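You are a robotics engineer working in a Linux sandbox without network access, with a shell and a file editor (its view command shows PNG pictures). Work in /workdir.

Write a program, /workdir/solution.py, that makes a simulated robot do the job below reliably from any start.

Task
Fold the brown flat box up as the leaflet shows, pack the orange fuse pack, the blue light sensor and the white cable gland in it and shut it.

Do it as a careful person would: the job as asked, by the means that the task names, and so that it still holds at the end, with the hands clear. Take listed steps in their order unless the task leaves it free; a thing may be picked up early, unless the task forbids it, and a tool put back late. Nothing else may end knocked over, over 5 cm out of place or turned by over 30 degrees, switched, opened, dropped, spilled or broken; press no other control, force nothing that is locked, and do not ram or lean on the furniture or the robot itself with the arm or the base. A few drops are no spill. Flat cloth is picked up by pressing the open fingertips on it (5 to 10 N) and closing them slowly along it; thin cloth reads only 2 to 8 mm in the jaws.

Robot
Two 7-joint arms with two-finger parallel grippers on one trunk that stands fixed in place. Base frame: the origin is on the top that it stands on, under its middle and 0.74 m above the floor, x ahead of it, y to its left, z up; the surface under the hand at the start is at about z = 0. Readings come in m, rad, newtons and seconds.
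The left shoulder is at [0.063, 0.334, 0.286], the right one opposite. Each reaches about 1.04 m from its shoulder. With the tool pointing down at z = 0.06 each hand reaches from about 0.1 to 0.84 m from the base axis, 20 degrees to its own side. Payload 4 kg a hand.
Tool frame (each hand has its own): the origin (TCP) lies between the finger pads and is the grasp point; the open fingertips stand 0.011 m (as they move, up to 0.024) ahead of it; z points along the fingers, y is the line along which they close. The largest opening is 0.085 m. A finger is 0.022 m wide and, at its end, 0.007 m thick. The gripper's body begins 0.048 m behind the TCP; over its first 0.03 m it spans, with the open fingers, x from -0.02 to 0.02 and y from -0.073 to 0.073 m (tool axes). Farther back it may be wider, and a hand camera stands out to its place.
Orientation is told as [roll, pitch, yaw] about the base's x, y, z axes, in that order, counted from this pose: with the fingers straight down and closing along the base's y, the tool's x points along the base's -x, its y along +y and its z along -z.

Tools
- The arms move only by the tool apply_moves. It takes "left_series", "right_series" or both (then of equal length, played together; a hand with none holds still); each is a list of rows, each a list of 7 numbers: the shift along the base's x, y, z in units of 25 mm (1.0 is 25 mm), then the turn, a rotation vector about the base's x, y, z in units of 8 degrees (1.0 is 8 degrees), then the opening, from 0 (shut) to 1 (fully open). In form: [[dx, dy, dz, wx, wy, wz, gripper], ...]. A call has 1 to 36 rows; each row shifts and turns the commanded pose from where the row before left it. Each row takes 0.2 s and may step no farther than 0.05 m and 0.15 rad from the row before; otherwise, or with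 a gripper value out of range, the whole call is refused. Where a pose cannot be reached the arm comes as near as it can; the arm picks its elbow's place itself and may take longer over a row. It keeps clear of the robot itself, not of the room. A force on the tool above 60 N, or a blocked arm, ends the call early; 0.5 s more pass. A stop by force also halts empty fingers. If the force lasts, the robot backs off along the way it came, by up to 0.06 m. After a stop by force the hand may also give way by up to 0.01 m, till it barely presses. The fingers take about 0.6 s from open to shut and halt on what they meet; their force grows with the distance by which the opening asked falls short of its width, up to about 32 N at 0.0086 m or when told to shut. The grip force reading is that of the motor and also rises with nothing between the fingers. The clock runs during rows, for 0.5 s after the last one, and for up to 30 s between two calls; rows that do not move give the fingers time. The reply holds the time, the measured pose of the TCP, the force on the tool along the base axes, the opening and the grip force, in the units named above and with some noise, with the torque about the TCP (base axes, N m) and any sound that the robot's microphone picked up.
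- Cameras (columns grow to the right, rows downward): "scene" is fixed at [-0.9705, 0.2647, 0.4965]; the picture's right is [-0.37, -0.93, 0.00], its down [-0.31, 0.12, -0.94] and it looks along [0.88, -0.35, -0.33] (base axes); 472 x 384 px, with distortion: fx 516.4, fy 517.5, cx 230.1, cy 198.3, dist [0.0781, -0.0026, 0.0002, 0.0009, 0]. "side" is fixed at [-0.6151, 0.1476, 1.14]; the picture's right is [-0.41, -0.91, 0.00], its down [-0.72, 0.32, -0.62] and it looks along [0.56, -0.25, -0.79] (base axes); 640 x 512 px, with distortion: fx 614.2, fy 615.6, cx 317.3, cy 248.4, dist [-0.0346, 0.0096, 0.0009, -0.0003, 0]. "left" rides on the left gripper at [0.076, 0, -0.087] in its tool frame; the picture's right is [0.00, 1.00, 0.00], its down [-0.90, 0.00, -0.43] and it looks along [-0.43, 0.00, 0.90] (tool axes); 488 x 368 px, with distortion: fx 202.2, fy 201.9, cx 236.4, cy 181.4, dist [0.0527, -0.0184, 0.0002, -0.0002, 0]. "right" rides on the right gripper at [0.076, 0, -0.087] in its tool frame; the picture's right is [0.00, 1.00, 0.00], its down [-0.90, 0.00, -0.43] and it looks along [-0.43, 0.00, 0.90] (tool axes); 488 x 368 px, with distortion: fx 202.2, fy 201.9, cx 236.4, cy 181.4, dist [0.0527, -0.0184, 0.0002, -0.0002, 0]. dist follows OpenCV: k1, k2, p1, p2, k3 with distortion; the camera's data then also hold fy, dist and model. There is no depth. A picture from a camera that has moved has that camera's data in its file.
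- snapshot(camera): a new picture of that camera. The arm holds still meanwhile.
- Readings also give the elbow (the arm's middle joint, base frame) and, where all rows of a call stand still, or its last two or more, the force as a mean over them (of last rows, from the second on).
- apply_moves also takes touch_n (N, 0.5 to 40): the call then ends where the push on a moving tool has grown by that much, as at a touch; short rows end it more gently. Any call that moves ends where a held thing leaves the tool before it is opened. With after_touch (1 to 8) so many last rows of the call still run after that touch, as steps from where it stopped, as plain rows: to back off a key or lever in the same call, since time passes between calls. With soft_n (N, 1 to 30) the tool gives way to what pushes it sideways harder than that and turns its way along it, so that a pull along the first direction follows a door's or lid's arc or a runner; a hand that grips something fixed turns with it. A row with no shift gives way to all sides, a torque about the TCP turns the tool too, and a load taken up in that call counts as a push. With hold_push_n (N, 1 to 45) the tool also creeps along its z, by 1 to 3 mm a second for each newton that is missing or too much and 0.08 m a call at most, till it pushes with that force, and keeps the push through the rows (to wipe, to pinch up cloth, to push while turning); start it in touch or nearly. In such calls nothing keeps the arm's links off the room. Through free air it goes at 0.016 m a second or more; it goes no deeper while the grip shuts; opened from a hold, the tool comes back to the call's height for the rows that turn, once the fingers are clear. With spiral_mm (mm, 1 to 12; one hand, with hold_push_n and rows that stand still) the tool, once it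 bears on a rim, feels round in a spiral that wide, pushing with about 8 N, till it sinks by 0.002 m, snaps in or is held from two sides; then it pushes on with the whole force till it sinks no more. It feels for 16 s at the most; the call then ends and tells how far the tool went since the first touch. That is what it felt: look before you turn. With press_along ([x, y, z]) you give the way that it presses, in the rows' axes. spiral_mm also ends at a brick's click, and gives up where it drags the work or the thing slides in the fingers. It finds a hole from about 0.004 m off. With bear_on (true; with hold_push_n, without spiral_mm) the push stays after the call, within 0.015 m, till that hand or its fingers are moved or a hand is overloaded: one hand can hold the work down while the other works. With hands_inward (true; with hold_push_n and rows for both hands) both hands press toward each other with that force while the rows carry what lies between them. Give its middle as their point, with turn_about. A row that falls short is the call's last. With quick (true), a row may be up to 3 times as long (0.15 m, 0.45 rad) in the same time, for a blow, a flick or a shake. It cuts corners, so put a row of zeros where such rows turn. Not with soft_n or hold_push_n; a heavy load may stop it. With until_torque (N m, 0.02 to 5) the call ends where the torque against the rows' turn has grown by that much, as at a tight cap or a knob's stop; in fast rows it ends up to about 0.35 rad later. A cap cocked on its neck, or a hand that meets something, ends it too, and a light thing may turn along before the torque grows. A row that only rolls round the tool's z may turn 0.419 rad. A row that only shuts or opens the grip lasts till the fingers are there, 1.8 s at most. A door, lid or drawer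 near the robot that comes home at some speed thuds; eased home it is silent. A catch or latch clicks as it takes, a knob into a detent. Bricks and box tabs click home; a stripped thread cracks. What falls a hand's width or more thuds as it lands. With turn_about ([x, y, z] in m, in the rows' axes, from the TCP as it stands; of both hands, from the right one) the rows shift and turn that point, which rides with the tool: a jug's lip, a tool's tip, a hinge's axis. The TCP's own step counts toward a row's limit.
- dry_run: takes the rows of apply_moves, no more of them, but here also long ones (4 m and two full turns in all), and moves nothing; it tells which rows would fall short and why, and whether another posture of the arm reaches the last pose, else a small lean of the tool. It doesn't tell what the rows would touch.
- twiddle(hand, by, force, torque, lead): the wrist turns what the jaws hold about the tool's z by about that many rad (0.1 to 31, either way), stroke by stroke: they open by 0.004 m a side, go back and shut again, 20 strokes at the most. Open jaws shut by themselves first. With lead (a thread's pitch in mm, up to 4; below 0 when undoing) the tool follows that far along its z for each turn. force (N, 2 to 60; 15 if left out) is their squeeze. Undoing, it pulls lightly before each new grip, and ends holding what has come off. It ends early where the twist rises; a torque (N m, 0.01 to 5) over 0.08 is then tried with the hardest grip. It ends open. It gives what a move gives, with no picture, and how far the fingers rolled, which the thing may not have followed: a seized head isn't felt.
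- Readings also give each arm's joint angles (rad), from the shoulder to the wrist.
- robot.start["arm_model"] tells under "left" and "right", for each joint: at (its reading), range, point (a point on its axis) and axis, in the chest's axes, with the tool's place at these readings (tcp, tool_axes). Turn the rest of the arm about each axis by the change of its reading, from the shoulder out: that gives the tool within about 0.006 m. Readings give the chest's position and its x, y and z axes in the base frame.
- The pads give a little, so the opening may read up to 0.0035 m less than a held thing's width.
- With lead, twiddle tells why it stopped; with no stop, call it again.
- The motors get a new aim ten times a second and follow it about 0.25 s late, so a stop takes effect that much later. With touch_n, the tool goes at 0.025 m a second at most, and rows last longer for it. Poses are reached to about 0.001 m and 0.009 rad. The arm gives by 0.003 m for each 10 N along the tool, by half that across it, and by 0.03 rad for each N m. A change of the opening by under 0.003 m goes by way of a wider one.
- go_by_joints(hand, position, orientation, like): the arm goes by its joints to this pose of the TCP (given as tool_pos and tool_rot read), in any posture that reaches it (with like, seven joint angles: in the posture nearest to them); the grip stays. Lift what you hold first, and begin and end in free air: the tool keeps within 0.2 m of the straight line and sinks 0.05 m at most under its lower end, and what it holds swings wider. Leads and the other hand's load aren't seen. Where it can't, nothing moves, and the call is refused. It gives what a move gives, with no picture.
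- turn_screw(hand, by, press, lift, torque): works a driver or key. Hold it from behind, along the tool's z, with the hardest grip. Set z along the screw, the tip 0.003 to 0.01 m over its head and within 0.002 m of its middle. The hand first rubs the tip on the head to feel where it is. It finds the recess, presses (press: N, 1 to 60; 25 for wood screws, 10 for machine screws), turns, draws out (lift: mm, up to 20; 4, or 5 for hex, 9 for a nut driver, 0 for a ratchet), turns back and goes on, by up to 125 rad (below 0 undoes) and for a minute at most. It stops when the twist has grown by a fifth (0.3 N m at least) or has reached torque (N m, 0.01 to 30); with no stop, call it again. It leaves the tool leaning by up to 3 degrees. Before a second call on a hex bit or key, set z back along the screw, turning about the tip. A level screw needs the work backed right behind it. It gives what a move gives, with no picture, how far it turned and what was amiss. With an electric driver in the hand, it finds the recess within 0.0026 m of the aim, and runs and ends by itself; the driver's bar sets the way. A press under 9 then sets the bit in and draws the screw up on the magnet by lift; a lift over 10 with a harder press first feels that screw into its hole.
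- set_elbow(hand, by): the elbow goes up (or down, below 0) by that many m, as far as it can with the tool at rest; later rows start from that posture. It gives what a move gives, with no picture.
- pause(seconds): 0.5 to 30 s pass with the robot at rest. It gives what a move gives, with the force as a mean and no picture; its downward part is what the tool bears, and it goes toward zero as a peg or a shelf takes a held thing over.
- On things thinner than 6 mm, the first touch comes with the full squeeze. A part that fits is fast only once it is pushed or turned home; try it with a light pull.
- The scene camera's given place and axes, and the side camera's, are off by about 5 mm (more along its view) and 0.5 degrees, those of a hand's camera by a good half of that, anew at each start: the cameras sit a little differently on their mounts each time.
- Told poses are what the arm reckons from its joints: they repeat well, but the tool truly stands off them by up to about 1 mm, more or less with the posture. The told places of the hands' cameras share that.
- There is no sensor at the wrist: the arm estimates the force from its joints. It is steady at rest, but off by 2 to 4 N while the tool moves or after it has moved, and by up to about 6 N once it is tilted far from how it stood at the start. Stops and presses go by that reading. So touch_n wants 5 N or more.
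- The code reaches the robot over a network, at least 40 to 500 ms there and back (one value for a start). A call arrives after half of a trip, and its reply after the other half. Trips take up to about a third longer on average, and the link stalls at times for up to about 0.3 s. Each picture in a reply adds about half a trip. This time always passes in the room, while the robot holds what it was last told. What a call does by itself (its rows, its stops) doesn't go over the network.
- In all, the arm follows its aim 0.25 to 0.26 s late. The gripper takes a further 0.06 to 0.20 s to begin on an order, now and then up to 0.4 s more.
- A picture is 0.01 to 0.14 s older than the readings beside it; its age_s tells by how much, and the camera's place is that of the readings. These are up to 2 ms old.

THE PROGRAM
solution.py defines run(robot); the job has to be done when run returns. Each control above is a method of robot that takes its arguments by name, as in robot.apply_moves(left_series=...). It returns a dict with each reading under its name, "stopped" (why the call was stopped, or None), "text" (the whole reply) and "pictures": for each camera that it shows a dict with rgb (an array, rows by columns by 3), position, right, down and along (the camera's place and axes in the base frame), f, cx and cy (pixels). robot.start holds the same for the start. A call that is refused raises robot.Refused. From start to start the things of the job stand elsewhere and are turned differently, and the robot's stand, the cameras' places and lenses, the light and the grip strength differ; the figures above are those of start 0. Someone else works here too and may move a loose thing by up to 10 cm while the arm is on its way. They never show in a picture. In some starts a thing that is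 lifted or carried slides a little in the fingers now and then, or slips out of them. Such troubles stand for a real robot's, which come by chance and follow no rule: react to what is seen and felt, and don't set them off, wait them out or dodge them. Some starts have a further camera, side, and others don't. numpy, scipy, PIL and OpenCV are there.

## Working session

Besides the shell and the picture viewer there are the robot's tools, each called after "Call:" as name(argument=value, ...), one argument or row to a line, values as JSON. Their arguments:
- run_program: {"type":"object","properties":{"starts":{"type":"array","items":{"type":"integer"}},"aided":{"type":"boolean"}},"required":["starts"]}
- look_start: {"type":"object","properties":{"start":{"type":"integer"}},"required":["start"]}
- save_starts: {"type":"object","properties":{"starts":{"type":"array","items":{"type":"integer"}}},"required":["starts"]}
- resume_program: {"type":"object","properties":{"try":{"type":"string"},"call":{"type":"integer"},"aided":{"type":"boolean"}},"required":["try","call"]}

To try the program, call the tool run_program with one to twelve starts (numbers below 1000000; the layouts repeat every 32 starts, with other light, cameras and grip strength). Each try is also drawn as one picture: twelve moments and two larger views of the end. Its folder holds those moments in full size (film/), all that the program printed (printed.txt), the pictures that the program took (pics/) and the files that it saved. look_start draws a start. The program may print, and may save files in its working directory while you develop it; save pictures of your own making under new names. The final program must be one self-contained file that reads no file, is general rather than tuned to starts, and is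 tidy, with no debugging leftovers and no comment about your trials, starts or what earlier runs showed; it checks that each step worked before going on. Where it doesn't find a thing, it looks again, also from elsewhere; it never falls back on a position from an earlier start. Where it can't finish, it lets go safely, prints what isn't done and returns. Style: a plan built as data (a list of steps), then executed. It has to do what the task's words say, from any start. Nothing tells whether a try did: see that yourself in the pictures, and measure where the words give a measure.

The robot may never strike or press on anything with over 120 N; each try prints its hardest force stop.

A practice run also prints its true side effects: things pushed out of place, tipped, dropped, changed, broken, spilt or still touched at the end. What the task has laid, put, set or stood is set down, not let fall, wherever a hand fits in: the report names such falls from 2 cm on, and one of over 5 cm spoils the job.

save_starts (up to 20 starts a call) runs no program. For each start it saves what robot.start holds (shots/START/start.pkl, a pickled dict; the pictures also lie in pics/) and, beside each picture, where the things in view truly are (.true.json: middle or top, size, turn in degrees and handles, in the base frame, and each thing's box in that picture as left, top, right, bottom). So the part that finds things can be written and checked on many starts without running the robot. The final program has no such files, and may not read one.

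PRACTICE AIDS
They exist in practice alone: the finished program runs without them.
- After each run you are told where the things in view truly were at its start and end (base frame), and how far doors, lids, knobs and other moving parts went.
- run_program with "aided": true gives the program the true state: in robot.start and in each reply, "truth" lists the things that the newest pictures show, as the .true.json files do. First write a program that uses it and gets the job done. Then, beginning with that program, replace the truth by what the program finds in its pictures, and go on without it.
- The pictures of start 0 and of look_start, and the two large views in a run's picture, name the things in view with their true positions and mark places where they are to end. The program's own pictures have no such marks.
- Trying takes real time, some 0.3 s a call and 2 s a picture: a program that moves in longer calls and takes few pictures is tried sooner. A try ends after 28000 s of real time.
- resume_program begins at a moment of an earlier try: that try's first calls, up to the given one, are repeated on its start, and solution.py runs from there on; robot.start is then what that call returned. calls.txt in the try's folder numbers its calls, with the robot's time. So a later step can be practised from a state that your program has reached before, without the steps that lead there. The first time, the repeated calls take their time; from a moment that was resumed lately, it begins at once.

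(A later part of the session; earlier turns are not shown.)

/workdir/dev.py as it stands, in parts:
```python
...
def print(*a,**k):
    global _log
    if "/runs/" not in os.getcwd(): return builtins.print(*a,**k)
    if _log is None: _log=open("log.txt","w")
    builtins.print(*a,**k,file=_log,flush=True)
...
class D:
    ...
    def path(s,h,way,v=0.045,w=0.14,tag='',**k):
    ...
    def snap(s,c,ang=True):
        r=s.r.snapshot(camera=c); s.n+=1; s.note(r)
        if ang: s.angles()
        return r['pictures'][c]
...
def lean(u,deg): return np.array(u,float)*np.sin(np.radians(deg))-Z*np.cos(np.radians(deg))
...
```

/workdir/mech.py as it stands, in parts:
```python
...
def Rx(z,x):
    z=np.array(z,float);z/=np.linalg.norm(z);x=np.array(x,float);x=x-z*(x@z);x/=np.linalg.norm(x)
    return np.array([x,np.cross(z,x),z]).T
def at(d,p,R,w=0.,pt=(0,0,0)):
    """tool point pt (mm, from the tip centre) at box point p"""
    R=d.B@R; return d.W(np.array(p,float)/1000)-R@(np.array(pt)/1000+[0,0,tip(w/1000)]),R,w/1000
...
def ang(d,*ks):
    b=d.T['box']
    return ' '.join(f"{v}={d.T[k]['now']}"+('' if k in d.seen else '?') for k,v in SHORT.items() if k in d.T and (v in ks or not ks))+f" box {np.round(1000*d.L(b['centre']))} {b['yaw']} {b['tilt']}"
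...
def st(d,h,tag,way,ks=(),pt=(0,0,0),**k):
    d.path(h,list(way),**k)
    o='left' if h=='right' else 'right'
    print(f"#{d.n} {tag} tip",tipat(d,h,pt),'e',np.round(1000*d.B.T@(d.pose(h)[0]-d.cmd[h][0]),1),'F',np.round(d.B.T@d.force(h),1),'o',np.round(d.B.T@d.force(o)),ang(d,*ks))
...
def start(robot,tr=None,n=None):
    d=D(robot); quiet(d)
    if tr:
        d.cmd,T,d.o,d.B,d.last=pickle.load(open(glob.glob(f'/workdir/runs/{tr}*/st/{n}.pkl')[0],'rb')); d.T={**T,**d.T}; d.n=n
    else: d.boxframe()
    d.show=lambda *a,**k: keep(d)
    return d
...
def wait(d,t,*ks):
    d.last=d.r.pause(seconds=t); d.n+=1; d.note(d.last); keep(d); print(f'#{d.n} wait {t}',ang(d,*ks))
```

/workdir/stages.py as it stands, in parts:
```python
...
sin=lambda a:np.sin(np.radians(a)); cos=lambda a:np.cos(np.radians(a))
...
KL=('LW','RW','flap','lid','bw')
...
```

Call:
resume_program(
  try="043_start14",
  call=181,
  aided=true,
)

```text
start 14: the program ran to its end; ended at 459 s after 47 calls; force stops 0; side effects: kit box lid is still touched; picture: runs/045_start14/film.png
truly, at the start (base frame, m): brown flat box middle [0.325, -0.393, 0.002], turned 43.0 degrees; orange fuse pack middle [0.55, -0.58, 0.009], turned 122.0 degrees; brown flat box inside top [0.323, -0.392, 0.003], turned 43.0 degrees; blue light sensor middle [0.468, -0.624, 0.009], turned -83.0 degrees; white cable gland middle [0.588, -0.413, 0.01], turned -51.0 degrees; leaflet middle [0.51, -0.116, 0.133], turned -39.0 degrees; brown flat box front wall middle [0.397, -0.472, 0.002], turned to -0.0 degrees (shut 90.0, open 0.0); brown flat box wall top middle [0.417, -0.493, 0.002], turned to -0.0 degrees (shut 90.0, open 0.0); brown flat box inner wall middle [0.436, -0.514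, 0.002], turned to -0.0 degrees (shut 90.0, open 0.0); brown flat box right front ear middle [0.487, -0.39, 0.002], turned to -0.0 degrees (shut 90.0, open 0.0); brown flat box right side middle [0.414, -0.31, 0.002], turned to 0.0 degrees (shut 90.0, open 0.0); brown flat box left front ear middle [0.308, -0.555, 0.002], turned to -0.0 degrees (shut 90.0, open 0.0); brown flat box right back ear middle [0.342, -0.232, 0.002], turned to 0.0 degrees (shut 90.0, open 0.0); brown flat box right lid wing middle [0.262, -0.161, 0.002], turned to 0.0 degrees (shut 90.0, open 0.0); brown flat box left side middle [0.235, -0.476, 0.002], turned to 0.0 degrees (shut 90.0, open 0.0); brown flat box back wall middle [0.252, -0.315, 0.002], turned to -0.0 degrees (shut 90.0, open 0.0)
truly, at the end (base frame, m): brown flat box middle [0.366, -0.406, 0.002], turned 47.0 degrees; orange fuse pack middle [0.55, -0.58, 0.009], turned 122.0 degrees; brown flat box inside top [0.364, -0.405, 0.003], turned 47.0 degrees; blue light sensor middle [0.473, -0.628, 0.009], turned -87.0 degrees; white cable gland middle [0.603, -0.429, 0.01], turned -55.0 degrees; brown flat box lid middle [0.356, -0.396, 0.079], turned to 74.5 degrees (shut 90.0, open 0.0); brown flat box lid flap middle [0.422, -0.458, 0.114], turned to -6.2 degrees (shut 90.0, open 0.0); brown flat box wall top middle [0.423, -0.459, 0.052], turned to 92.1 degrees (shut 90.0, open 0.0); brown flat box right lid wing middle [0.424, -0.337, 0.061], turned to 96.4 degrees (shut 90.0, open 0.0); brown flat box front wall middle [0.426, -0.461, 0.027], turned to 89.4 degrees (shut 90.0, open 0.0); brown flat box left lid wing middle [0.302, -0.469, 0.061], turned to 95.9 degrees (shut 90.0, open 0.0); brown flat box right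 side middle [0.432, -0.335, 0.027], turned to 89.4 degrees (shut 90.0, open 0.0); brown flat box back wall middle [0.304, -0.349, 0.027], turned to 85.5 degrees (shut 90.0, open 0.0); brown flat box left side middle [0.3, -0.477, 0.027], turned to 89.4 degrees (shut 90.0, open 0.0); brown flat box right back ear middle [0.355, -0.302, 0.027], turned to 89.3 degrees (shut 90.0, open 0.0); brown flat box left back ear middle [0.262, -0.402, 0.027], turned to 89.3 degrees (shut 90.0, open 0.0)
truly, parts that move: brown flat box front wall turns from 90 (shut) to 0 (open) degrees: -0 at the start, -0 to 90.5 on the way, 89.4 at the end; brown flat box wall top turns from 90 (shut) to 0 (open) degrees: -0 at the start, -0 to 92.4 on the way, 92.1 at the end; brown flat box inner wall turns from 90 (shut) to 0 (open) degrees: -0 at the start, -0 to 88.9 on the way, 87.1 at the end; brown flat box right front ear turns from 90 (shut) to 0 (open) degrees: -0 at the start, -0 to -0 on the way, -0 at the end; brown flat box right side turns from 90 (shut) to 0 (open) degrees: 0 at the start, 0 to 89.5 on the way, 89.4 at the end; brown flat box left front ear turns from 90 (shut) to 0 (open) degrees: -0 at the start, -0 to -0 on the way, -0 at the end; brown flat box right back ear turns from 90 (shut) to 0 (open) degrees: 0 at the start, 0 to 90.1 on the way, 89.3 at the end; brown flat box right lid wing turns from 90 (shut) to 0 (open) degrees: 0 at the start, 0 to 166.9 on the way, 96.4 at the end
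```

```bash
cd /workdir; ./lastlog | grep -v '^    '| grep -v roll | cut -c1-210; ./sheet 2 1.1 '2[6-9]*_right,2[7-9]*_side'
```

```text
runs/045_start14
#182 top tip [ -1.  272.6  26.5] e [-1.   3.  -1.6] F [-0.4  6.   0.1] o [-2. -6. 35.] bw=-0.1 lid=0.1 flap=111.0 LW=96.5 RW=97.0 box [ 1. -4.  2.] 47.0 0
#183 wait 4 bw=-0.1 lid=0.1 flap=112.0 LW=96.5 RW=97.0 box [ 1. -4.  2.] 47.0 0
#184 rel tip [ -0.3 315.   28.2] e [-0.3 -0.1  0.2] F [1.4 0.4 0.9] o [-1. -6. 35.] bw=-0.1 lid=0.1 flap=63.5 LW=96.5 RW=96.9 box [ 1. -4.  2.] 47.0 0
#200 wait 5 LB=90.1 RB=90.1 bw=90.5 lid=0.7 flap=63.3 LW=96.5 RW=96.9 box [ 61. -55.  84.] 47.0 91
#202 back tip [  1.2 -77.3  15.3] e [1.1 0.7 0.6] F [-0.5 -2.7  1.4] o [-0.  0.  1.] LB=85.2 RB=85.3 bw=37.2 lid=-0.4 flap=63.3? LW=96.5 RW=96.9 box [1. 1. 2.] 47.0 0
LS=89.4 RS=89.5 LF=89.6? RF=89.6? LB=85.2 RB=85.3 fw=89.6 wt=91.7 iw=88.9? bw=37.2 lid=-0.4 flap=63.2 LW=96.4 RW=96.9 box [1. 1. 2.] 47.0 0
   enter left margin 0.37 psi 0.0 [ 1.32  0.3  -0.    2.05 -0.69  0.21 -1.61]
#207 down tip [ -0.1 254.9 104.7] e [ 0.  -0.2 -0.3] F [0.6 1.1 0.4] o [-1. -1.  0.] bw=37.2 lid=-0.4 flap=63.2 LW=96.4 RW=96.8 box [0. 0. 2.] 47.0 0
#209 stop tip [  0.9 -93.4  31.7] e [ 0.9  0.1 -0.7] F [-0.7 -0.5  1.3] o [0. 1. 0.] bw=37.1 lid=-0.5 flap=63.2 LW=96.4 RW=96.8 box [0. 0. 2.] 47.0 0
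#210 45 tip [  0.8   2.  139. ] e [0.8 0.4 0.4] F [0.5 1.3 0.9] o [-1. -1.  0.] bw=90.5 lid=44.3 flap=63.2 LW=96.4 RW=96.8 box [-1. -1.  2.] 47.0 0
#211 62 tip [ -0.  -18.5 112.3] e [0.  0.9 0.1] F [0.4 1.6 1.2] o [ 1. -2.  2.] bw=90.5 lid=61.0 flap=63.2 LW=96.4 RW=96.8 box [-1. -1.  2.] 47.0 0
#212 guide tip [ -0.3 -64.4  65.6] e [-0.3 -2.4 -1.3] F [-0.2 -6.6 -1.3] o [3. 6. 6.] bw=90.5 lid=58.5 flap=77.2 LW=96.4 RW=96.8 box [-1. -2.  2.] 47.0 0
#214 68 tip [ -2.1 -21.4 114.3] e [-2.   2.6 13.2] F [ 3.9 12.8 15. ] o [ -1. -10.  -6.] bw=90.5 lid=59.3 flap=80.4 LW=96.4 RW=96.8 box [-2. -6.  2.] 47.0 0
#215 73 tip [ -3.  -25.2 114.4] e [-2.8  3.  23.2] F [ 5.6 20.1 25.1] o [ -3. -16.  -8.] bw=90.5 lid=59.2 flap=81.5 LW=96.4 RW=96.8 box [ -3. -10.   2.] 47.0 0
#216 78 tip [ -3.7 -27.4 114.1] e [-3.5  3.9 32.8] F [ 8.2 27.7 35.2] o [ -5. -19. -10.] bw=90.5 lid=59.2 flap=81.8 LW=96.4 RW=96.8 box [ -4. -12.   1.] 47.0 0
#218 out tip [   0.5 -100.3   69.3] e [ 0.6 -0.4 -0.6] F [ 0.2 -1.8  0.3] o [0. 1. 1.] bw=90.4 lid=77.7 flap=0.8 LW=96.0 RW=96.4 box [-1. -2.  2.] 47.0 0
#219 84 tip [ -0.2 -34.2  71.5] e [-0.2  0.8  1.5] F [0.4 2.  3.1] o [ 0. -3.  0.] bw=90.5 lid=83.3 flap=-23.5 LW=96.0 RW=96.4 box [-0. -3.  2.] 47.0 0
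#220 92 tip [ -0.7 -38.6  58.8] e [-0.6 -0.5  8.7] F [ 0.7  4.1 10.1] o [-0. -2.  1.] bw=90.4 lid=89.7 flap=-47.4 LW=96.0 RW=96.4 box [-1. -6.  2.] 47.0 0
#221 wait 3 bw=90.2 lid=90.0 flap=-47.4 LW=96.0 RW=96.4 box [-1. -6.  2.] 47.0 0
#222 up tip [ -0.3 -37.   59.9] e [-0.3  1.  -0.1] F [-0.3  2.7  2.5] o [ 1. -2.  3.] bw=88.7 lid=91.3 flap=-45.0 LW=96.0 RW=96.4 box [-1. -6.  2.] 47.0 0
#223 up tip [  0.1 -29.8 100.5] e [0.1 0.2 0.5] F [ 1.3 -0.5 -0.7] o [-1.  0.  2.] bw=85.5 lid=74.5 flap=-6.2 LW=96.0 RW=96.4 box [-1. -1.  2.] 47.0 0
#224 away tip [   0.6 -140.7  110. ] e [ 0.6 -0.7  0.1] F [ 0.5 -1.   1.2] o [ 1. -0. -1.] bw=85.5 lid=74.5 flap=-6.2 LW=96.0 RW=96.4 box [-1. -1.  2.] 47.0 0
#225 wait 3 bw=85.5 lid=74.5 flap=-6.2 LW=96.0 RW=96.4 box [-1. -1.  2.] 47.0 0
#228 wait 20 bw=85.5 lid=74.5 flap=-6.2 LW=95.9 RW=96.4 box [-1. -1.  2.] 47.0 0
LS=89.4 RS=89.4 LF=89.6? RF=89.6? LB=89.3 RB=89.3 fw=89.4 wt=92.1 iw=87.1? bw=85.5 lid=74.5 flap=-6.2 LW=95.9 RW=96.4 box [-1. -1.  2.] 47.0 0
/workdir/runs/045_start14 4
```

View /workdir/pics/s.png

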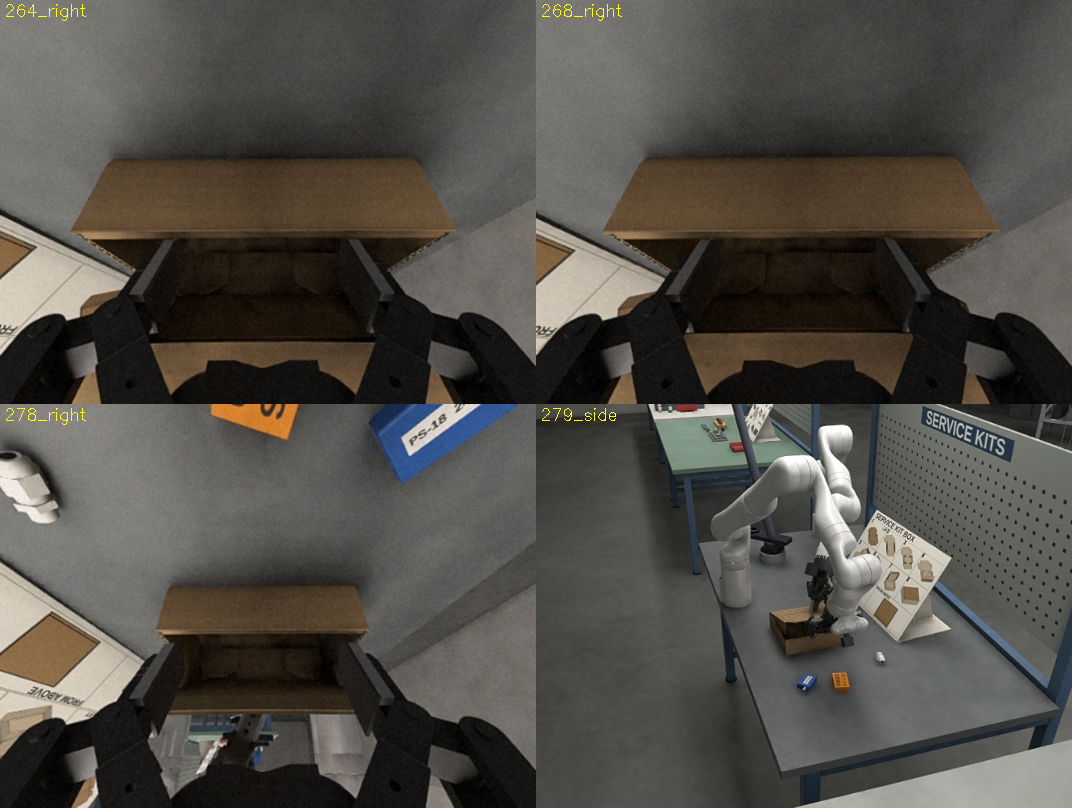

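```bash
cd /workdir; cat >> stages.py <<'E'
def tuck2(d,h='left'):
    ks=KL
    P=lambda y,z,t=25,x=0: at(d,(x,y,z),rot(Y,28)@Rx(lean(-Y,t),X),0)
    S=lambda tag,*yz,v=0.008: st(d,h,tag,[P(*a) for a in yz],ks,v=v)
    Q=lambda y,z: at(d,(0,y,z),Rx(lean(Y,40),-Y),85,(-11,0,0))
    T=lambda tag,*yz,v=0.008: st(d,'right',tag,[Q(*a) for a in yz],ks,(-11,0,0),v=v)
    T('back',(-125,50),(-125,110),v=0.02); S('69',(-24,99)); d.snap('right',0)
    T('touch',(-88,100),(-76,90)); T('in',(-68,80)); T('in',(-60,75)); d.snap('right',0)
    S('73',(-28,90)); S('78',(-31,81)); d.snap('right',0)
    T('out',(-100,80)); S('84',(-35,70)); S('92',(-38,50)); wait(d,3,*ks)
    S('up',(-38,60)); S('up',(-30,100)); T('away',(-140,110)); wait(d,3,*ks); d.snap('right',0); d.snap('side',0); wait(d,20,*ks); print(ang(d))
E
cat > solution.py <<'E'
import sys; sys.path.insert(0,'/workdir')
from stages import *
def run(robot):
    d=start(robot,'045',211); tuck2(d)
E
```

```text
(no output)
```

Call:
resume_program(
  try="045_start14",
  call=211,
  aided=true,
)

```text
start 14: the program ran to its end; ended at 463 s after 21 calls; force stops 0; side effects: kit box lid is still touched; picture: runs/046_start14/film.png
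truly, at the start (base frame, m): brown flat box middle [0.325, -0.393, 0.002], turned 43.0 degrees; orange fuse pack middle [0.55, -0.58, 0.009], turned 122.0 degrees; brown flat box inside top [0.323, -0.392, 0.003], turned 43.0 degrees; blue light sensor middle [0.468, -0.624, 0.009], turned -83.0 degrees; white cable gland middle [0.588, -0.413, 0.01], turned -51.0 degrees; leaflet middle [0.51, -0.116, 0.133], turned -39.0 degrees; brown flat box front wall middle [0.397, -0.472, 0.002], turned to -0.0 degrees (shut 90.0, open 0.0); brown flat box wall top middle [0.417, -0.493, 0.002], turned to -0.0 degrees (shut 90.0, open 0.0); brown flat box inner wall middle [0.436, -0.514, 0.002], turned to -0.0 degrees (shut 90.0, open 0.0); brown flat box right front ear middle [0.487, -0.39, 0.002], turned to -0.0 degrees (shut 90.0, open 0.0); brown flat box right side middle [0.414, -0.31, 0.002], turned to 0.0 degrees (shut 90.0, open 0.0); brown flat box left front ear middle [0.308, -0.555, 0.002], turned to -0.0 degrees (shut 90.0, open 0.0); brown flat box right back ear middle [0.342, -0.232, 0.002], turned to 0.0 degrees (shut 90.0, open 0.0); brown flat box right lid wing middle [0.262, -0.161, 0.002], turned to 0.0 degrees (shut 90.0, open 0.0); brown flat box left side middle [0.235, -0.476, 0.002], turned to 0.0 degrees (shut 90.0, open 0.0); brown flat box back wall middle [0.252, -0.315, 0.002], turned to -0.0 degrees (shut 90.0, open 0.0)
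truly, at the end (base frame, m): brown flat box middle [0.352, -0.394, 0.002], turned 47.0 degrees; orange fuse pack middle [0.55, -0.58, 0.009], turned 122.0 degrees; brown flat box inside top [0.351, -0.392, 0.003], turned 47.0 degrees; blue light sensor middle [0.473, -0.628, 0.009], turned -87.0 degrees; white cable gland middle [0.603, -0.429, 0.01], turned -55.0 degrees; brown flat box lid flap middle [0.412, -0.45, 0.097], turned to 18.7 degrees (shut 90.0, open 0.0); brown flat box lid middle [0.343, -0.385, 0.075], turned to 76.8 degrees (shut 90.0, open 0.0); brown flat box wall top middle [0.41, -0.447, 0.052], turned to 91.6 degrees (shut 90.0, open 0.0); brown flat box front wall middle [0.412, -0.449, 0.027], turned to 89.4 degrees (shut 90.0, open 0.0); brown flat box right lid wing middle [0.411, -0.326, 0.057], turned to 96.7 degrees (shut 90.0, open 0.0); brown flat box left lid wing middle [0.289, -0.457, 0.057], turned to 96.3 degrees (shut 90.0, open 0.0); brown flat box right side middle [0.418, -0.323, 0.027], turned to 89.4 degrees (shut 90.0, open 0.0); brown flat box left side middle [0.286, -0.464, 0.027], turned to 89.3 degrees (shut 90.0, open 0.0); brown flat box back wall middle [0.291, -0.337, 0.027], turned to 85.9 degrees (shut 90.0, open 0.0); brown flat box right back ear middle [0.341, -0.29, 0.027], turned to 89.3 degrees (shut 90.0, open 0.0); brown flat box left back ear middle [0.248, -0.39, 0.027], turned to 89.3 degrees (shut 90.0, open 0.0)
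truly, parts that move: brown flat box front wall turns from 90 (shut) to 0 (open) degrees: -0 at the start, -0 to 90.5 on the way, 89.4 at the end; brown flat box wall top turns from 90 (shut) to 0 (open) degrees: -0 at the start, -0 to 92.4 on the way, 91.6 at the end; brown flat box inner wall turns from 90 (shut) to 0 (open) degrees: -0 at the start, -0 to -0 on the way, -0 at the end; brown flat box right front ear turns from 90 (shut) to 0 (open) degrees: -0 at the start, -0 to -0 on the way, -0 at the end; brown flat box right side turns from 90 (shut) to 0 (open) degrees: 0 at the start, 0 to 89.5 on the way, 89.4 at the end; brown flat box left front ear turns from 90 (shut) to 0 (open) degrees: -0 at the start, -0 to -0 on the way, -0 at the end; brown flat box right back ear turns from 90 (shut) to 0 (open) degrees: 0 at the start, 0 to 90.1 on the way, 89.3 at the end; brown flat box right lid wing turns from 90 (shut) to 0 (open) degrees: 0 at the start, 0 to 97 on the way, 96.7 at the end
```

```bash
cd /workdir; ./lastlog | grep -v '^    '| grep -v roll | cut -c1-210; ./sheet 3 1.0 '2[6-9]*_right,2[7-9]*_side'
```

```text
runs/046_start14
#212 back tip [   0.6 -125.3  110.2] e [ 0.6 -0.3  0.2] F [-0.6 -0.3  2.1] o [0. 1. 2.] bw=90.5 lid=60.8 flap=63.2 LW=96.4 RW=96.8 box [-1. -2.  2.] 47.0 0
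#213 69 tip [ -0.2 -23.3  98.8] e [-0.2  0.7 -0.2] F [0.5 0.6 1.3] o [ 0. -0.  2.] bw=90.5 lid=68.0 flap=63.2 LW=96.4 RW=96.8 box [-0. -3.  2.] 47.0 0
#215 touch tip [  0.2 -76.3  90.4] e [ 0.3 -0.3  0.3] F [-0.3 -2.3  1.8] o [0. 2. 1.] bw=90.3 lid=69.2 flap=66.4 LW=96.4 RW=96.8 box [-1.  3.  2.] 47.0 0
#216 in tip [  1.  -68.3  80.2] e [ 1.1 -0.2  0.1] F [-0.1 -1.7  3.1] o [0. 1. 0.] bw=90.2 lid=72.4 flap=66.5 LW=96.4 RW=96.8 box [-1. 14.  2.] 47.0 0
#217 in tip [  0.4 -61.2  75.4] e [ 0.5 -1.1  0.3] F [-0.9 -1.   1.9] o [0. 1. 0.] bw=90.0 lid=72.8 flap=66.9 LW=96.4 RW=96.8 box [-1. 25.  2.] 47.0 0
#219 73 tip [  0.2 -28.1  90. ] e [ 0.2 -0.1  0. ] F [1.3 1.4 1.5] o [ 0. -1.  1.] bw=90.5 lid=76.5 flap=64.0 LW=96.4 RW=96.8 box [-1. 23.  2.] 47.0 0
#220 78 tip [  0.3 -31.2  81.6] e [ 0.3 -0.2  0.6] F [0.3 0.8 1.1] o [ 0. -2.  2.] bw=90.5 lid=80.3 flap=64.0 LW=96.4 RW=96.8 box [-1. 22.  2.] 47.0 0
#222 out tip [   0.5 -101.    79.8] e [ 0.5 -1.  -0.2] F [-0.7 -2.   2.8] o [1. 1. 2.] bw=90.5 lid=80.3 flap=64.0 LW=96.4 RW=96.8 box [-1. 22.  2.] 47.0 0
#223 84 tip [ -0.2 -35.2  71.2] e [-0.2 -0.1  1.2] F [0.2 2.3 2.7] o [-1. -1.  3.] bw=90.5 lid=84.7 flap=46.5 LW=96.4 RW=96.8 box [-1. 21.  2.] 47.0 0
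#224 92 tip [ -0.2 -39.7  61.6] e [-0.2 -1.5 11.4] F [ 1.2  4.4 12. ] o [-0. -1.  3.] bw=90.4 lid=88.6 flap=-0.1 LW=96.4 RW=96.8 box [-2. 16.  2.] 47.0 0
#225 wait 3 bw=90.5 lid=88.5 flap=-0.3 LW=96.4 RW=96.8 box [-2. 16.  2.] 47.0 0
#226 up tip [  0.3 -39.   62.9] e [ 0.4 -0.8  2.8] F [-0.7  0.7  2.9] o [-0. -0.  3.] bw=90.3 lid=88.4 flap=3.9 LW=96.4 RW=96.8 box [-1. 17.  2.] 47.0 0
#227 up tip [  0.1 -29.5 100.6] e [0.1 0.6 0.6] F [ 1.  -0.6 -0.7] o [-1.  0.  2.] bw=85.9 lid=76.6 flap=18.7 LW=96.4 RW=96.8 box [-2. 18.  2.] 47.0 0
#228 away tip [   1.  -140.7  109.5] e [ 1.1 -0.8 -0.5] F [-0.2 -1.8  1.8] o [ 0. -0. -1.] bw=85.9 lid=76.8 flap=18.7 LW=96.3 RW=96.7 box [-2. 18.  2.] 47.0 0
#229 wait 3 bw=85.9 lid=76.8 flap=18.7 LW=96.3 RW=96.7 box [-2. 18.  2.] 47.0 0
#232 wait 20 bw=85.9 lid=76.8 flap=18.7 LW=96.3 RW=96.7 box [-2. 18.  2.] 47.0 0
LS=89.3 RS=89.4 LF=89.6? RF=89.6? LB=89.3 RB=89.3 fw=89.4 wt=91.6 iw=88.9? bw=85.9 lid=76.8 flap=18.7 LW=96.3 RW=96.7 box [-2. 18.  2.] 47.0 0
/workdir/runs/046_start14 5
```

View /workdir/pics/s.png

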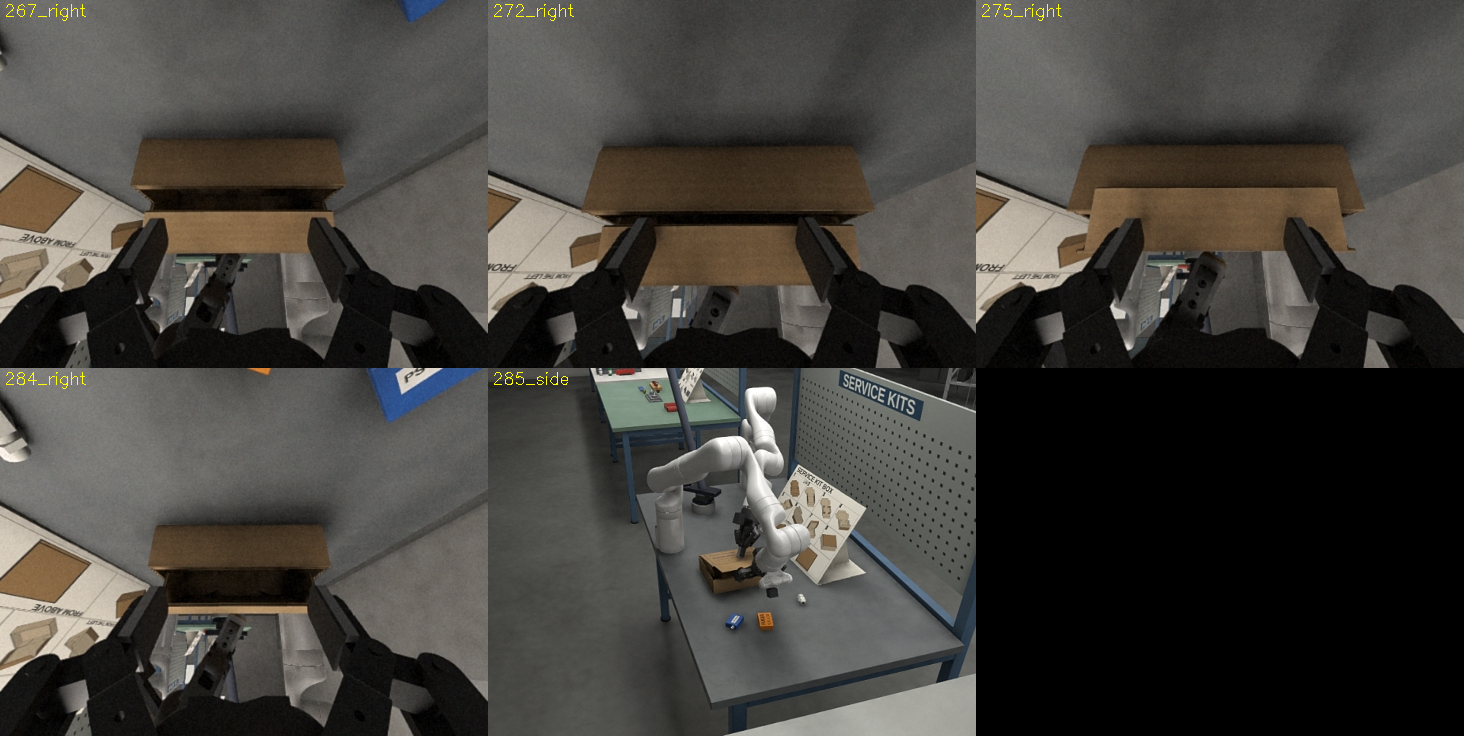

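```bash
cd /workdir; cat >> stages.py <<'E'
def FR(d,F,Rr):
    e=np.subtract(F,Rr); w=np.hypot(*e); t=np.degrees(np.arctan2(e[1],-e[0]))
    return at(d,(0,*(np.add(F,Rr)/2)),Rx(lean(-Y,t),X),w)
def LP(g,r): return (81.6-r*cos(g)+1.5*sin(g),52.5+r*sin(g)+1.5*cos(g))
def tuck3(d,h='left'):
    ks=KL
    S=lambda tag,*w,v=0.008: st(d,h,tag,w,ks,v=v)
    Q=lambda y,z: at(d,(0,y,z),Rx(lean(Y,40),-Y),85,(-11,0,0))
    T=lambda tag,*yz,v=0.008: st(d,'right',tag,[Q(*a) for a in yz],ks,(-11,0,0),v=v)
    F=LP(30,110); S('open',FR(d,F,np.add(F,(4,-3))),FR(d,F,np.add(F,(57,-40))))
    F=LP(30,62); S('slide',FR(d,F,np.add(F,(62,-42)))); S('back',FR(d,F,(84,38)))
    T('back',(-125,50),(-125,110),v=0.02); S('69',FR(d,LP(22,62),(84,36))); d.snap('right',0); d.snap('side',0)
    T('touch',(-88,100),(-76,90)); T('in',(-68,80)); T('in',(-58,75)); d.snap('right',0)
    S('73',FR(d,LP(16,62),(84,34))); S('78',FR(d,LP(10,62),(84,32))); d.snap('right',0)
    T('out',(-100,80)); S('84',FR(d,LP(4,62),(84,30))); S('92',FR(d,LP(-6,62),(84,28))); wait(d,3,*ks)
    S('up',FR(d,LP(3,62),(88,32))); S('up',FR(d,LP(40,62),(110,70))); T('away',(-140,110)); wait(d,3,*ks); d.snap('right',0); d.snap('side',0); wait(d,20,*ks); print(ang(d))
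E
cat > solution.py <<'E'
import sys; sys.path.insert(0,'/workdir')
from stages import *
def run(robot):
    d=start(robot,'045',211); tuck3(d)
E
```

```text
(no output)
```

Call:
resume_program(
  try="045_start14",
  call=211,
  aided=true,
)

```text
start 14: the program ran to its end; ended at 472 s after 27 calls; force stops 0; side effects: none; picture: runs/047_start14/film.png
truly, at the start (base frame, m): brown flat box middle [0.325, -0.393, 0.002], turned 43.0 degrees; orange fuse pack middle [0.55, -0.58, 0.009], turned 122.0 degrees; brown flat box inside top [0.323, -0.392, 0.003], turned 43.0 degrees; blue light sensor middle [0.468, -0.624, 0.009], turned -83.0 degrees; white cable gland middle [0.588, -0.413, 0.01], turned -51.0 degrees; leaflet middle [0.51, -0.116, 0.133], turned -39.0 degrees; brown flat box front wall middle [0.397, -0.472, 0.002], turned to -0.0 degrees (shut 90.0, open 0.0); brown flat box wall top middle [0.417, -0.493, 0.002], turned to -0.0 degrees (shut 90.0, open 0.0); brown flat box inner wall middle [0.436, -0.514, 0.002], turned to -0.0 degrees (shut 90.0, open 0.0); brown flat box right front ear middle [0.487, -0.39, 0.002], turned to -0.0 degrees (shut 90.0, open 0.0); brown flat box right side middle [0.414, -0.31, 0.002], turned to 0.0 degrees (shut 90.0, open 0.0); brown flat box left front ear middle [0.308, -0.555, 0.002], turned to -0.0 degrees (shut 90.0, open 0.0); brown flat box right back ear middle [0.342, -0.232, 0.002], turned to 0.0 degrees (shut 90.0, open 0.0); brown flat box right lid wing middle [0.262, -0.161, 0.002], turned to 0.0 degrees (shut 90.0, open 0.0); brown flat box left side middle [0.235, -0.476, 0.002], turned to 0.0 degrees (shut 90.0, open 0.0); brown flat box back wall middle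 [0.252, -0.315, 0.002], turned to -0.0 degrees (shut 90.0, open 0.0)
truly, at the end (base frame, m): brown flat box middle [0.365, -0.403, 0.002], turned 47.0 degrees; orange fuse pack middle [0.55, -0.58, 0.009], turned 122.0 degrees; blue light sensor middle [0.473, -0.628, 0.009], turned -87.0 degrees; white cable gland middle [0.603, -0.429, 0.01], turned -55.0 degrees; brown flat box back wall middle [0.305, -0.347, 0.027], turned to 87.7 degrees (shut 90.0, open 0.0); brown flat box lid middle [0.36, -0.398, 0.049], turned to 94.6 degrees (shut 90.0, open 0.0); brown flat box wall top middle [0.423, -0.456, 0.052], turned to 91.5 degrees (shut 90.0, open 0.0); brown flat box front wall middle [0.425, -0.459, 0.027], turned to 89.4 degrees (shut 90.0, open 0.0); brown flat box inner wall middle [0.42, -0.454, 0.027], turned to 87.7 degrees (shut 90.0, open 0.0); brown flat box lid flap middle [0.417, -0.451, 0.025], turned to 85.2 degrees (shut 90.0, open 0.0); brown flat box left lid wing middle [0.301, -0.466, 0.03], turned to 96.1 degrees (shut 90.0, open 0.0); brown flat box right lid wing middle [0.423, -0.334, 0.03], turned to 96.5 degrees (shut 90.0, open 0.0); brown flat box right front ear middle [0.468, -0.407, 0.027], turned to 89.6 degrees (shut 90.0, open 0.0); brown flat box left side middle [0.299, -0.474, 0.027], turned to 89.6 degrees (shut 90.0, open 0.0); brown flat box right side middle [0.431, -0.332, 0.027], turned to 89.6 degrees (shut 90.0, open 0.0); leaflet middle [0.51, -0.116, 0.133], turned -39.0 degrees
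truly, parts that move: brown flat box front wall turns from 90 (shut) to 0 (open) degrees: -0 at the start, -0 to 89.5 on the way, 89.4 at the end; brown flat box wall top turns from 90 (shut) to 0 (open) degrees: -0 at the start, -0 to 91.5 on the way, 91.5 at the end; brown flat box inner wall turns from 90 (shut) to 0 (open) degrees: -0 at the start, -0 to 87.8 on the way, 87.7 at the end; brown flat box right front ear turns from 90 (shut) to 0 (open) degrees: -0 at the start, -0 to 89.6 on the way, 89.6 at the end; brown flat box right side turns from 90 (shut) to 0 (open) degrees: 0 at the start, 0 to 89.6 on the way, 89.6 at the end; brown flat box left front ear turns from 90 (shut) to 0 (open) degrees: -0 at the start, -0 to -0 on the way, -0 at the end; brown flat box right back ear turns from 90 (shut) to 0 (open) degrees: 0 at the start, 0 to 90.7 on the way, 89.5 at the end; brown flat box right lid wing turns from 90 (shut) to 0 (open) degrees: 0 at the start, 0 to 96.8 on the way, 96.5 at the end
```

```bash
cd /workdir; ./lastlog | grep -v '^    '| grep -v roll | cut -c1-210; ./sheet 3 1.0 '2[6-9]*_right,2[7-9]*_side'
```

```text
runs/047_start14
#212 open tip [-0.2 16.4 90. ] e [-0.2  0.7  1.1] F [ 2.5 -0.2  4.5] o [-1. -1.  1.] bw=90.5 lid=63.0 flap=63.2 LW=96.4 RW=96.8 box [ 1. -1.  2.] 47.0 0
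#213 slide tip [-0.  60.3 64.6] e [-0.   0.7  0.6] F [1.1 0.3 3. ] o [-0. -1.  2.] bw=89.4 lid=59.5 flap=63.1 LW=96.4 RW=96.8 box [0. 0. 2.] 47.0 0
#214 back tip [-0.  56.6 62.8] e [-0.   0.2  1.2] F [2.1 0.3 2.7] o [-1. -2.  1.] bw=90.4 lid=57.2 flap=63.0 LW=96.4 RW=96.8 box [ 1. -1.  2.] 47.0 0
#215 back tip [   0.7 -125.1  110.3] e [ 0.7 -0.2  0.3] F [-0.2 -1.   1.1] o [2. 1. 2.] bw=90.5 lid=57.5 flap=63.0 LW=96.4 RW=96.8 box [ 1. -1.  2.] 47.0 0
#216 69 tip [-0.3 54.9 57.6] e [-0.2  0.5  0.7] F [ 1.9 -0.3  2.6] o [-0. -3.  2.] bw=90.5 lid=64.8 flap=63.0 LW=96.4 RW=96.8 box [ 1. -2.  2.] 47.0 0
#219 touch tip [  0.5 -76.   90.1] e [0.6 0.  0. ] F [-0.4 -4.6  2.5] o [1. 1. 3.] bw=89.9 lid=65.4 flap=85.0 LW=96.4 RW=96.8 box [ 1. -2.  2.] 47.0 0
#220 in tip [  0.2 -68.8  80.5] e [ 0.2 -0.8  0.4] F [-1.  -1.2  2.7] o [1. 1. 1.] bw=89.6 lid=68.4 flap=91.7 LW=96.4 RW=96.8 box [1. 4. 2.] 47.0 0
#221 in tip [  0.3 -59.5  75. ] e [ 0.4 -1.5 -0.1] F [-0.8 -2.7  2.7] o [2. 2. 1.] bw=87.6 lid=71.6 flap=106.2 LW=96.4 RW=96.8 box [1. 4. 2.] 47.0 0
   !! stopped in row 1 (left hand): the held thing left the tool; the commanded pose is now the measured one [stopped in row 1 (left hand): the held thing left the tool; the commanded pose is now the measured o
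#224 73 tip [-0.2 52.8 56.7] e [-0.2 -0.4  4.2] F [2.  4.  6.1] o [-1. -3.  1.] bw=89.6 lid=70.5 flap=111.1 LW=96.4 RW=96.8 box [1. 2. 2.] 47.0 0
#225 78 tip [-0.8 51.1 56.5] e [-0.7 -1.4  7.5] F [ 2.4  4.8 10. ] o [-0. -3. -1.] bw=90.4 lid=71.8 flap=115.9 LW=96.4 RW=96.8 box [1. 2. 2.] 47.0 0
   !! stopped in row 4 (left hand): the held thing left the tool; the commanded pose is now the measured one [stopped in row 4 (left hand): the held thing left the tool; the commanded pose is now the measured o
#228 out tip [  -0.4 -100.7   80.2] e [-0.4 -0.8  0.2] F [0.  0.7 2.4] o [2. 1. 1.] bw=87.5 lid=78.2 flap=93.8 LW=96.4 RW=96.8 box [ 1. -1.  2.] 47.0 0
#229 84 tip [-0.7 52.  45.4] e [-0.6  0.1  0.9] F [-0.2 -0.3  2.7] o [-1.  0.  1.] bw=87.1 lid=86.8 flap=91.0 LW=96.1 RW=96.5 box [1. 1. 2.] 47.0 0
#230 92 tip [-0.4 51.7 40.6] e [-0.4 -0.1  2.7] F [1.  1.1 4.7] o [-1. -1.  2.] bw=88.6 lid=93.9 flap=86.0 LW=96.1 RW=96.5 box [1. 1. 2.] 47.0 0
#231 wait 3 bw=88.6 lid=93.9 flap=86.0 LW=96.1 RW=96.5 box [1. 1. 2.] 47.0 0
#232 up tip [ 0.3 54.2 44.6] e [ 0.2  0.3 -0.1] F [ 1.1 -0.1  0.7] o [ 1. -2.  2.] bw=87.7 lid=94.6 flap=85.2 LW=96.1 RW=96.5 box [1. 2. 2.] 47.0 0
#233 up tip [ 0.2 73.1 81.4] e [ 0.1  0.5 -0.4] F [1.4 0.4 0.1] o [-0. -3.  2.] bw=87.7 lid=94.6 flap=85.2 LW=96.1 RW=96.5 box [1. 2. 2.] 47.0 0
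#234 away tip [  -0.3 -140.9  110.3] e [-0.3 -0.9  0.3] F [-0.3 -0.1  2.7] o [1. 0. 0.] bw=87.7 lid=94.6 flap=85.2 LW=96.1 RW=96.5 box [1. 2. 2.] 47.0 0
#235 wait 3 bw=87.7 lid=94.6 flap=85.2 LW=96.1 RW=96.5 box [1. 2. 2.] 47.0 0
#238 wait 20 bw=87.7 lid=94.6 flap=85.2 LW=96.1 RW=96.5 box [1. 2. 2.] 47.0 0
LS=89.4? RS=89.4? LF=89.6? RF=89.6 LB=89.5 RB=89.5 fw=89.4 wt=91.5 iw=87.7 bw=87.7 lid=94.6 flap=85.2 LW=96.1 RW=96.5 box [1. 2. 2.] 47.0 0
/workdir/runs/047_start14 6
```

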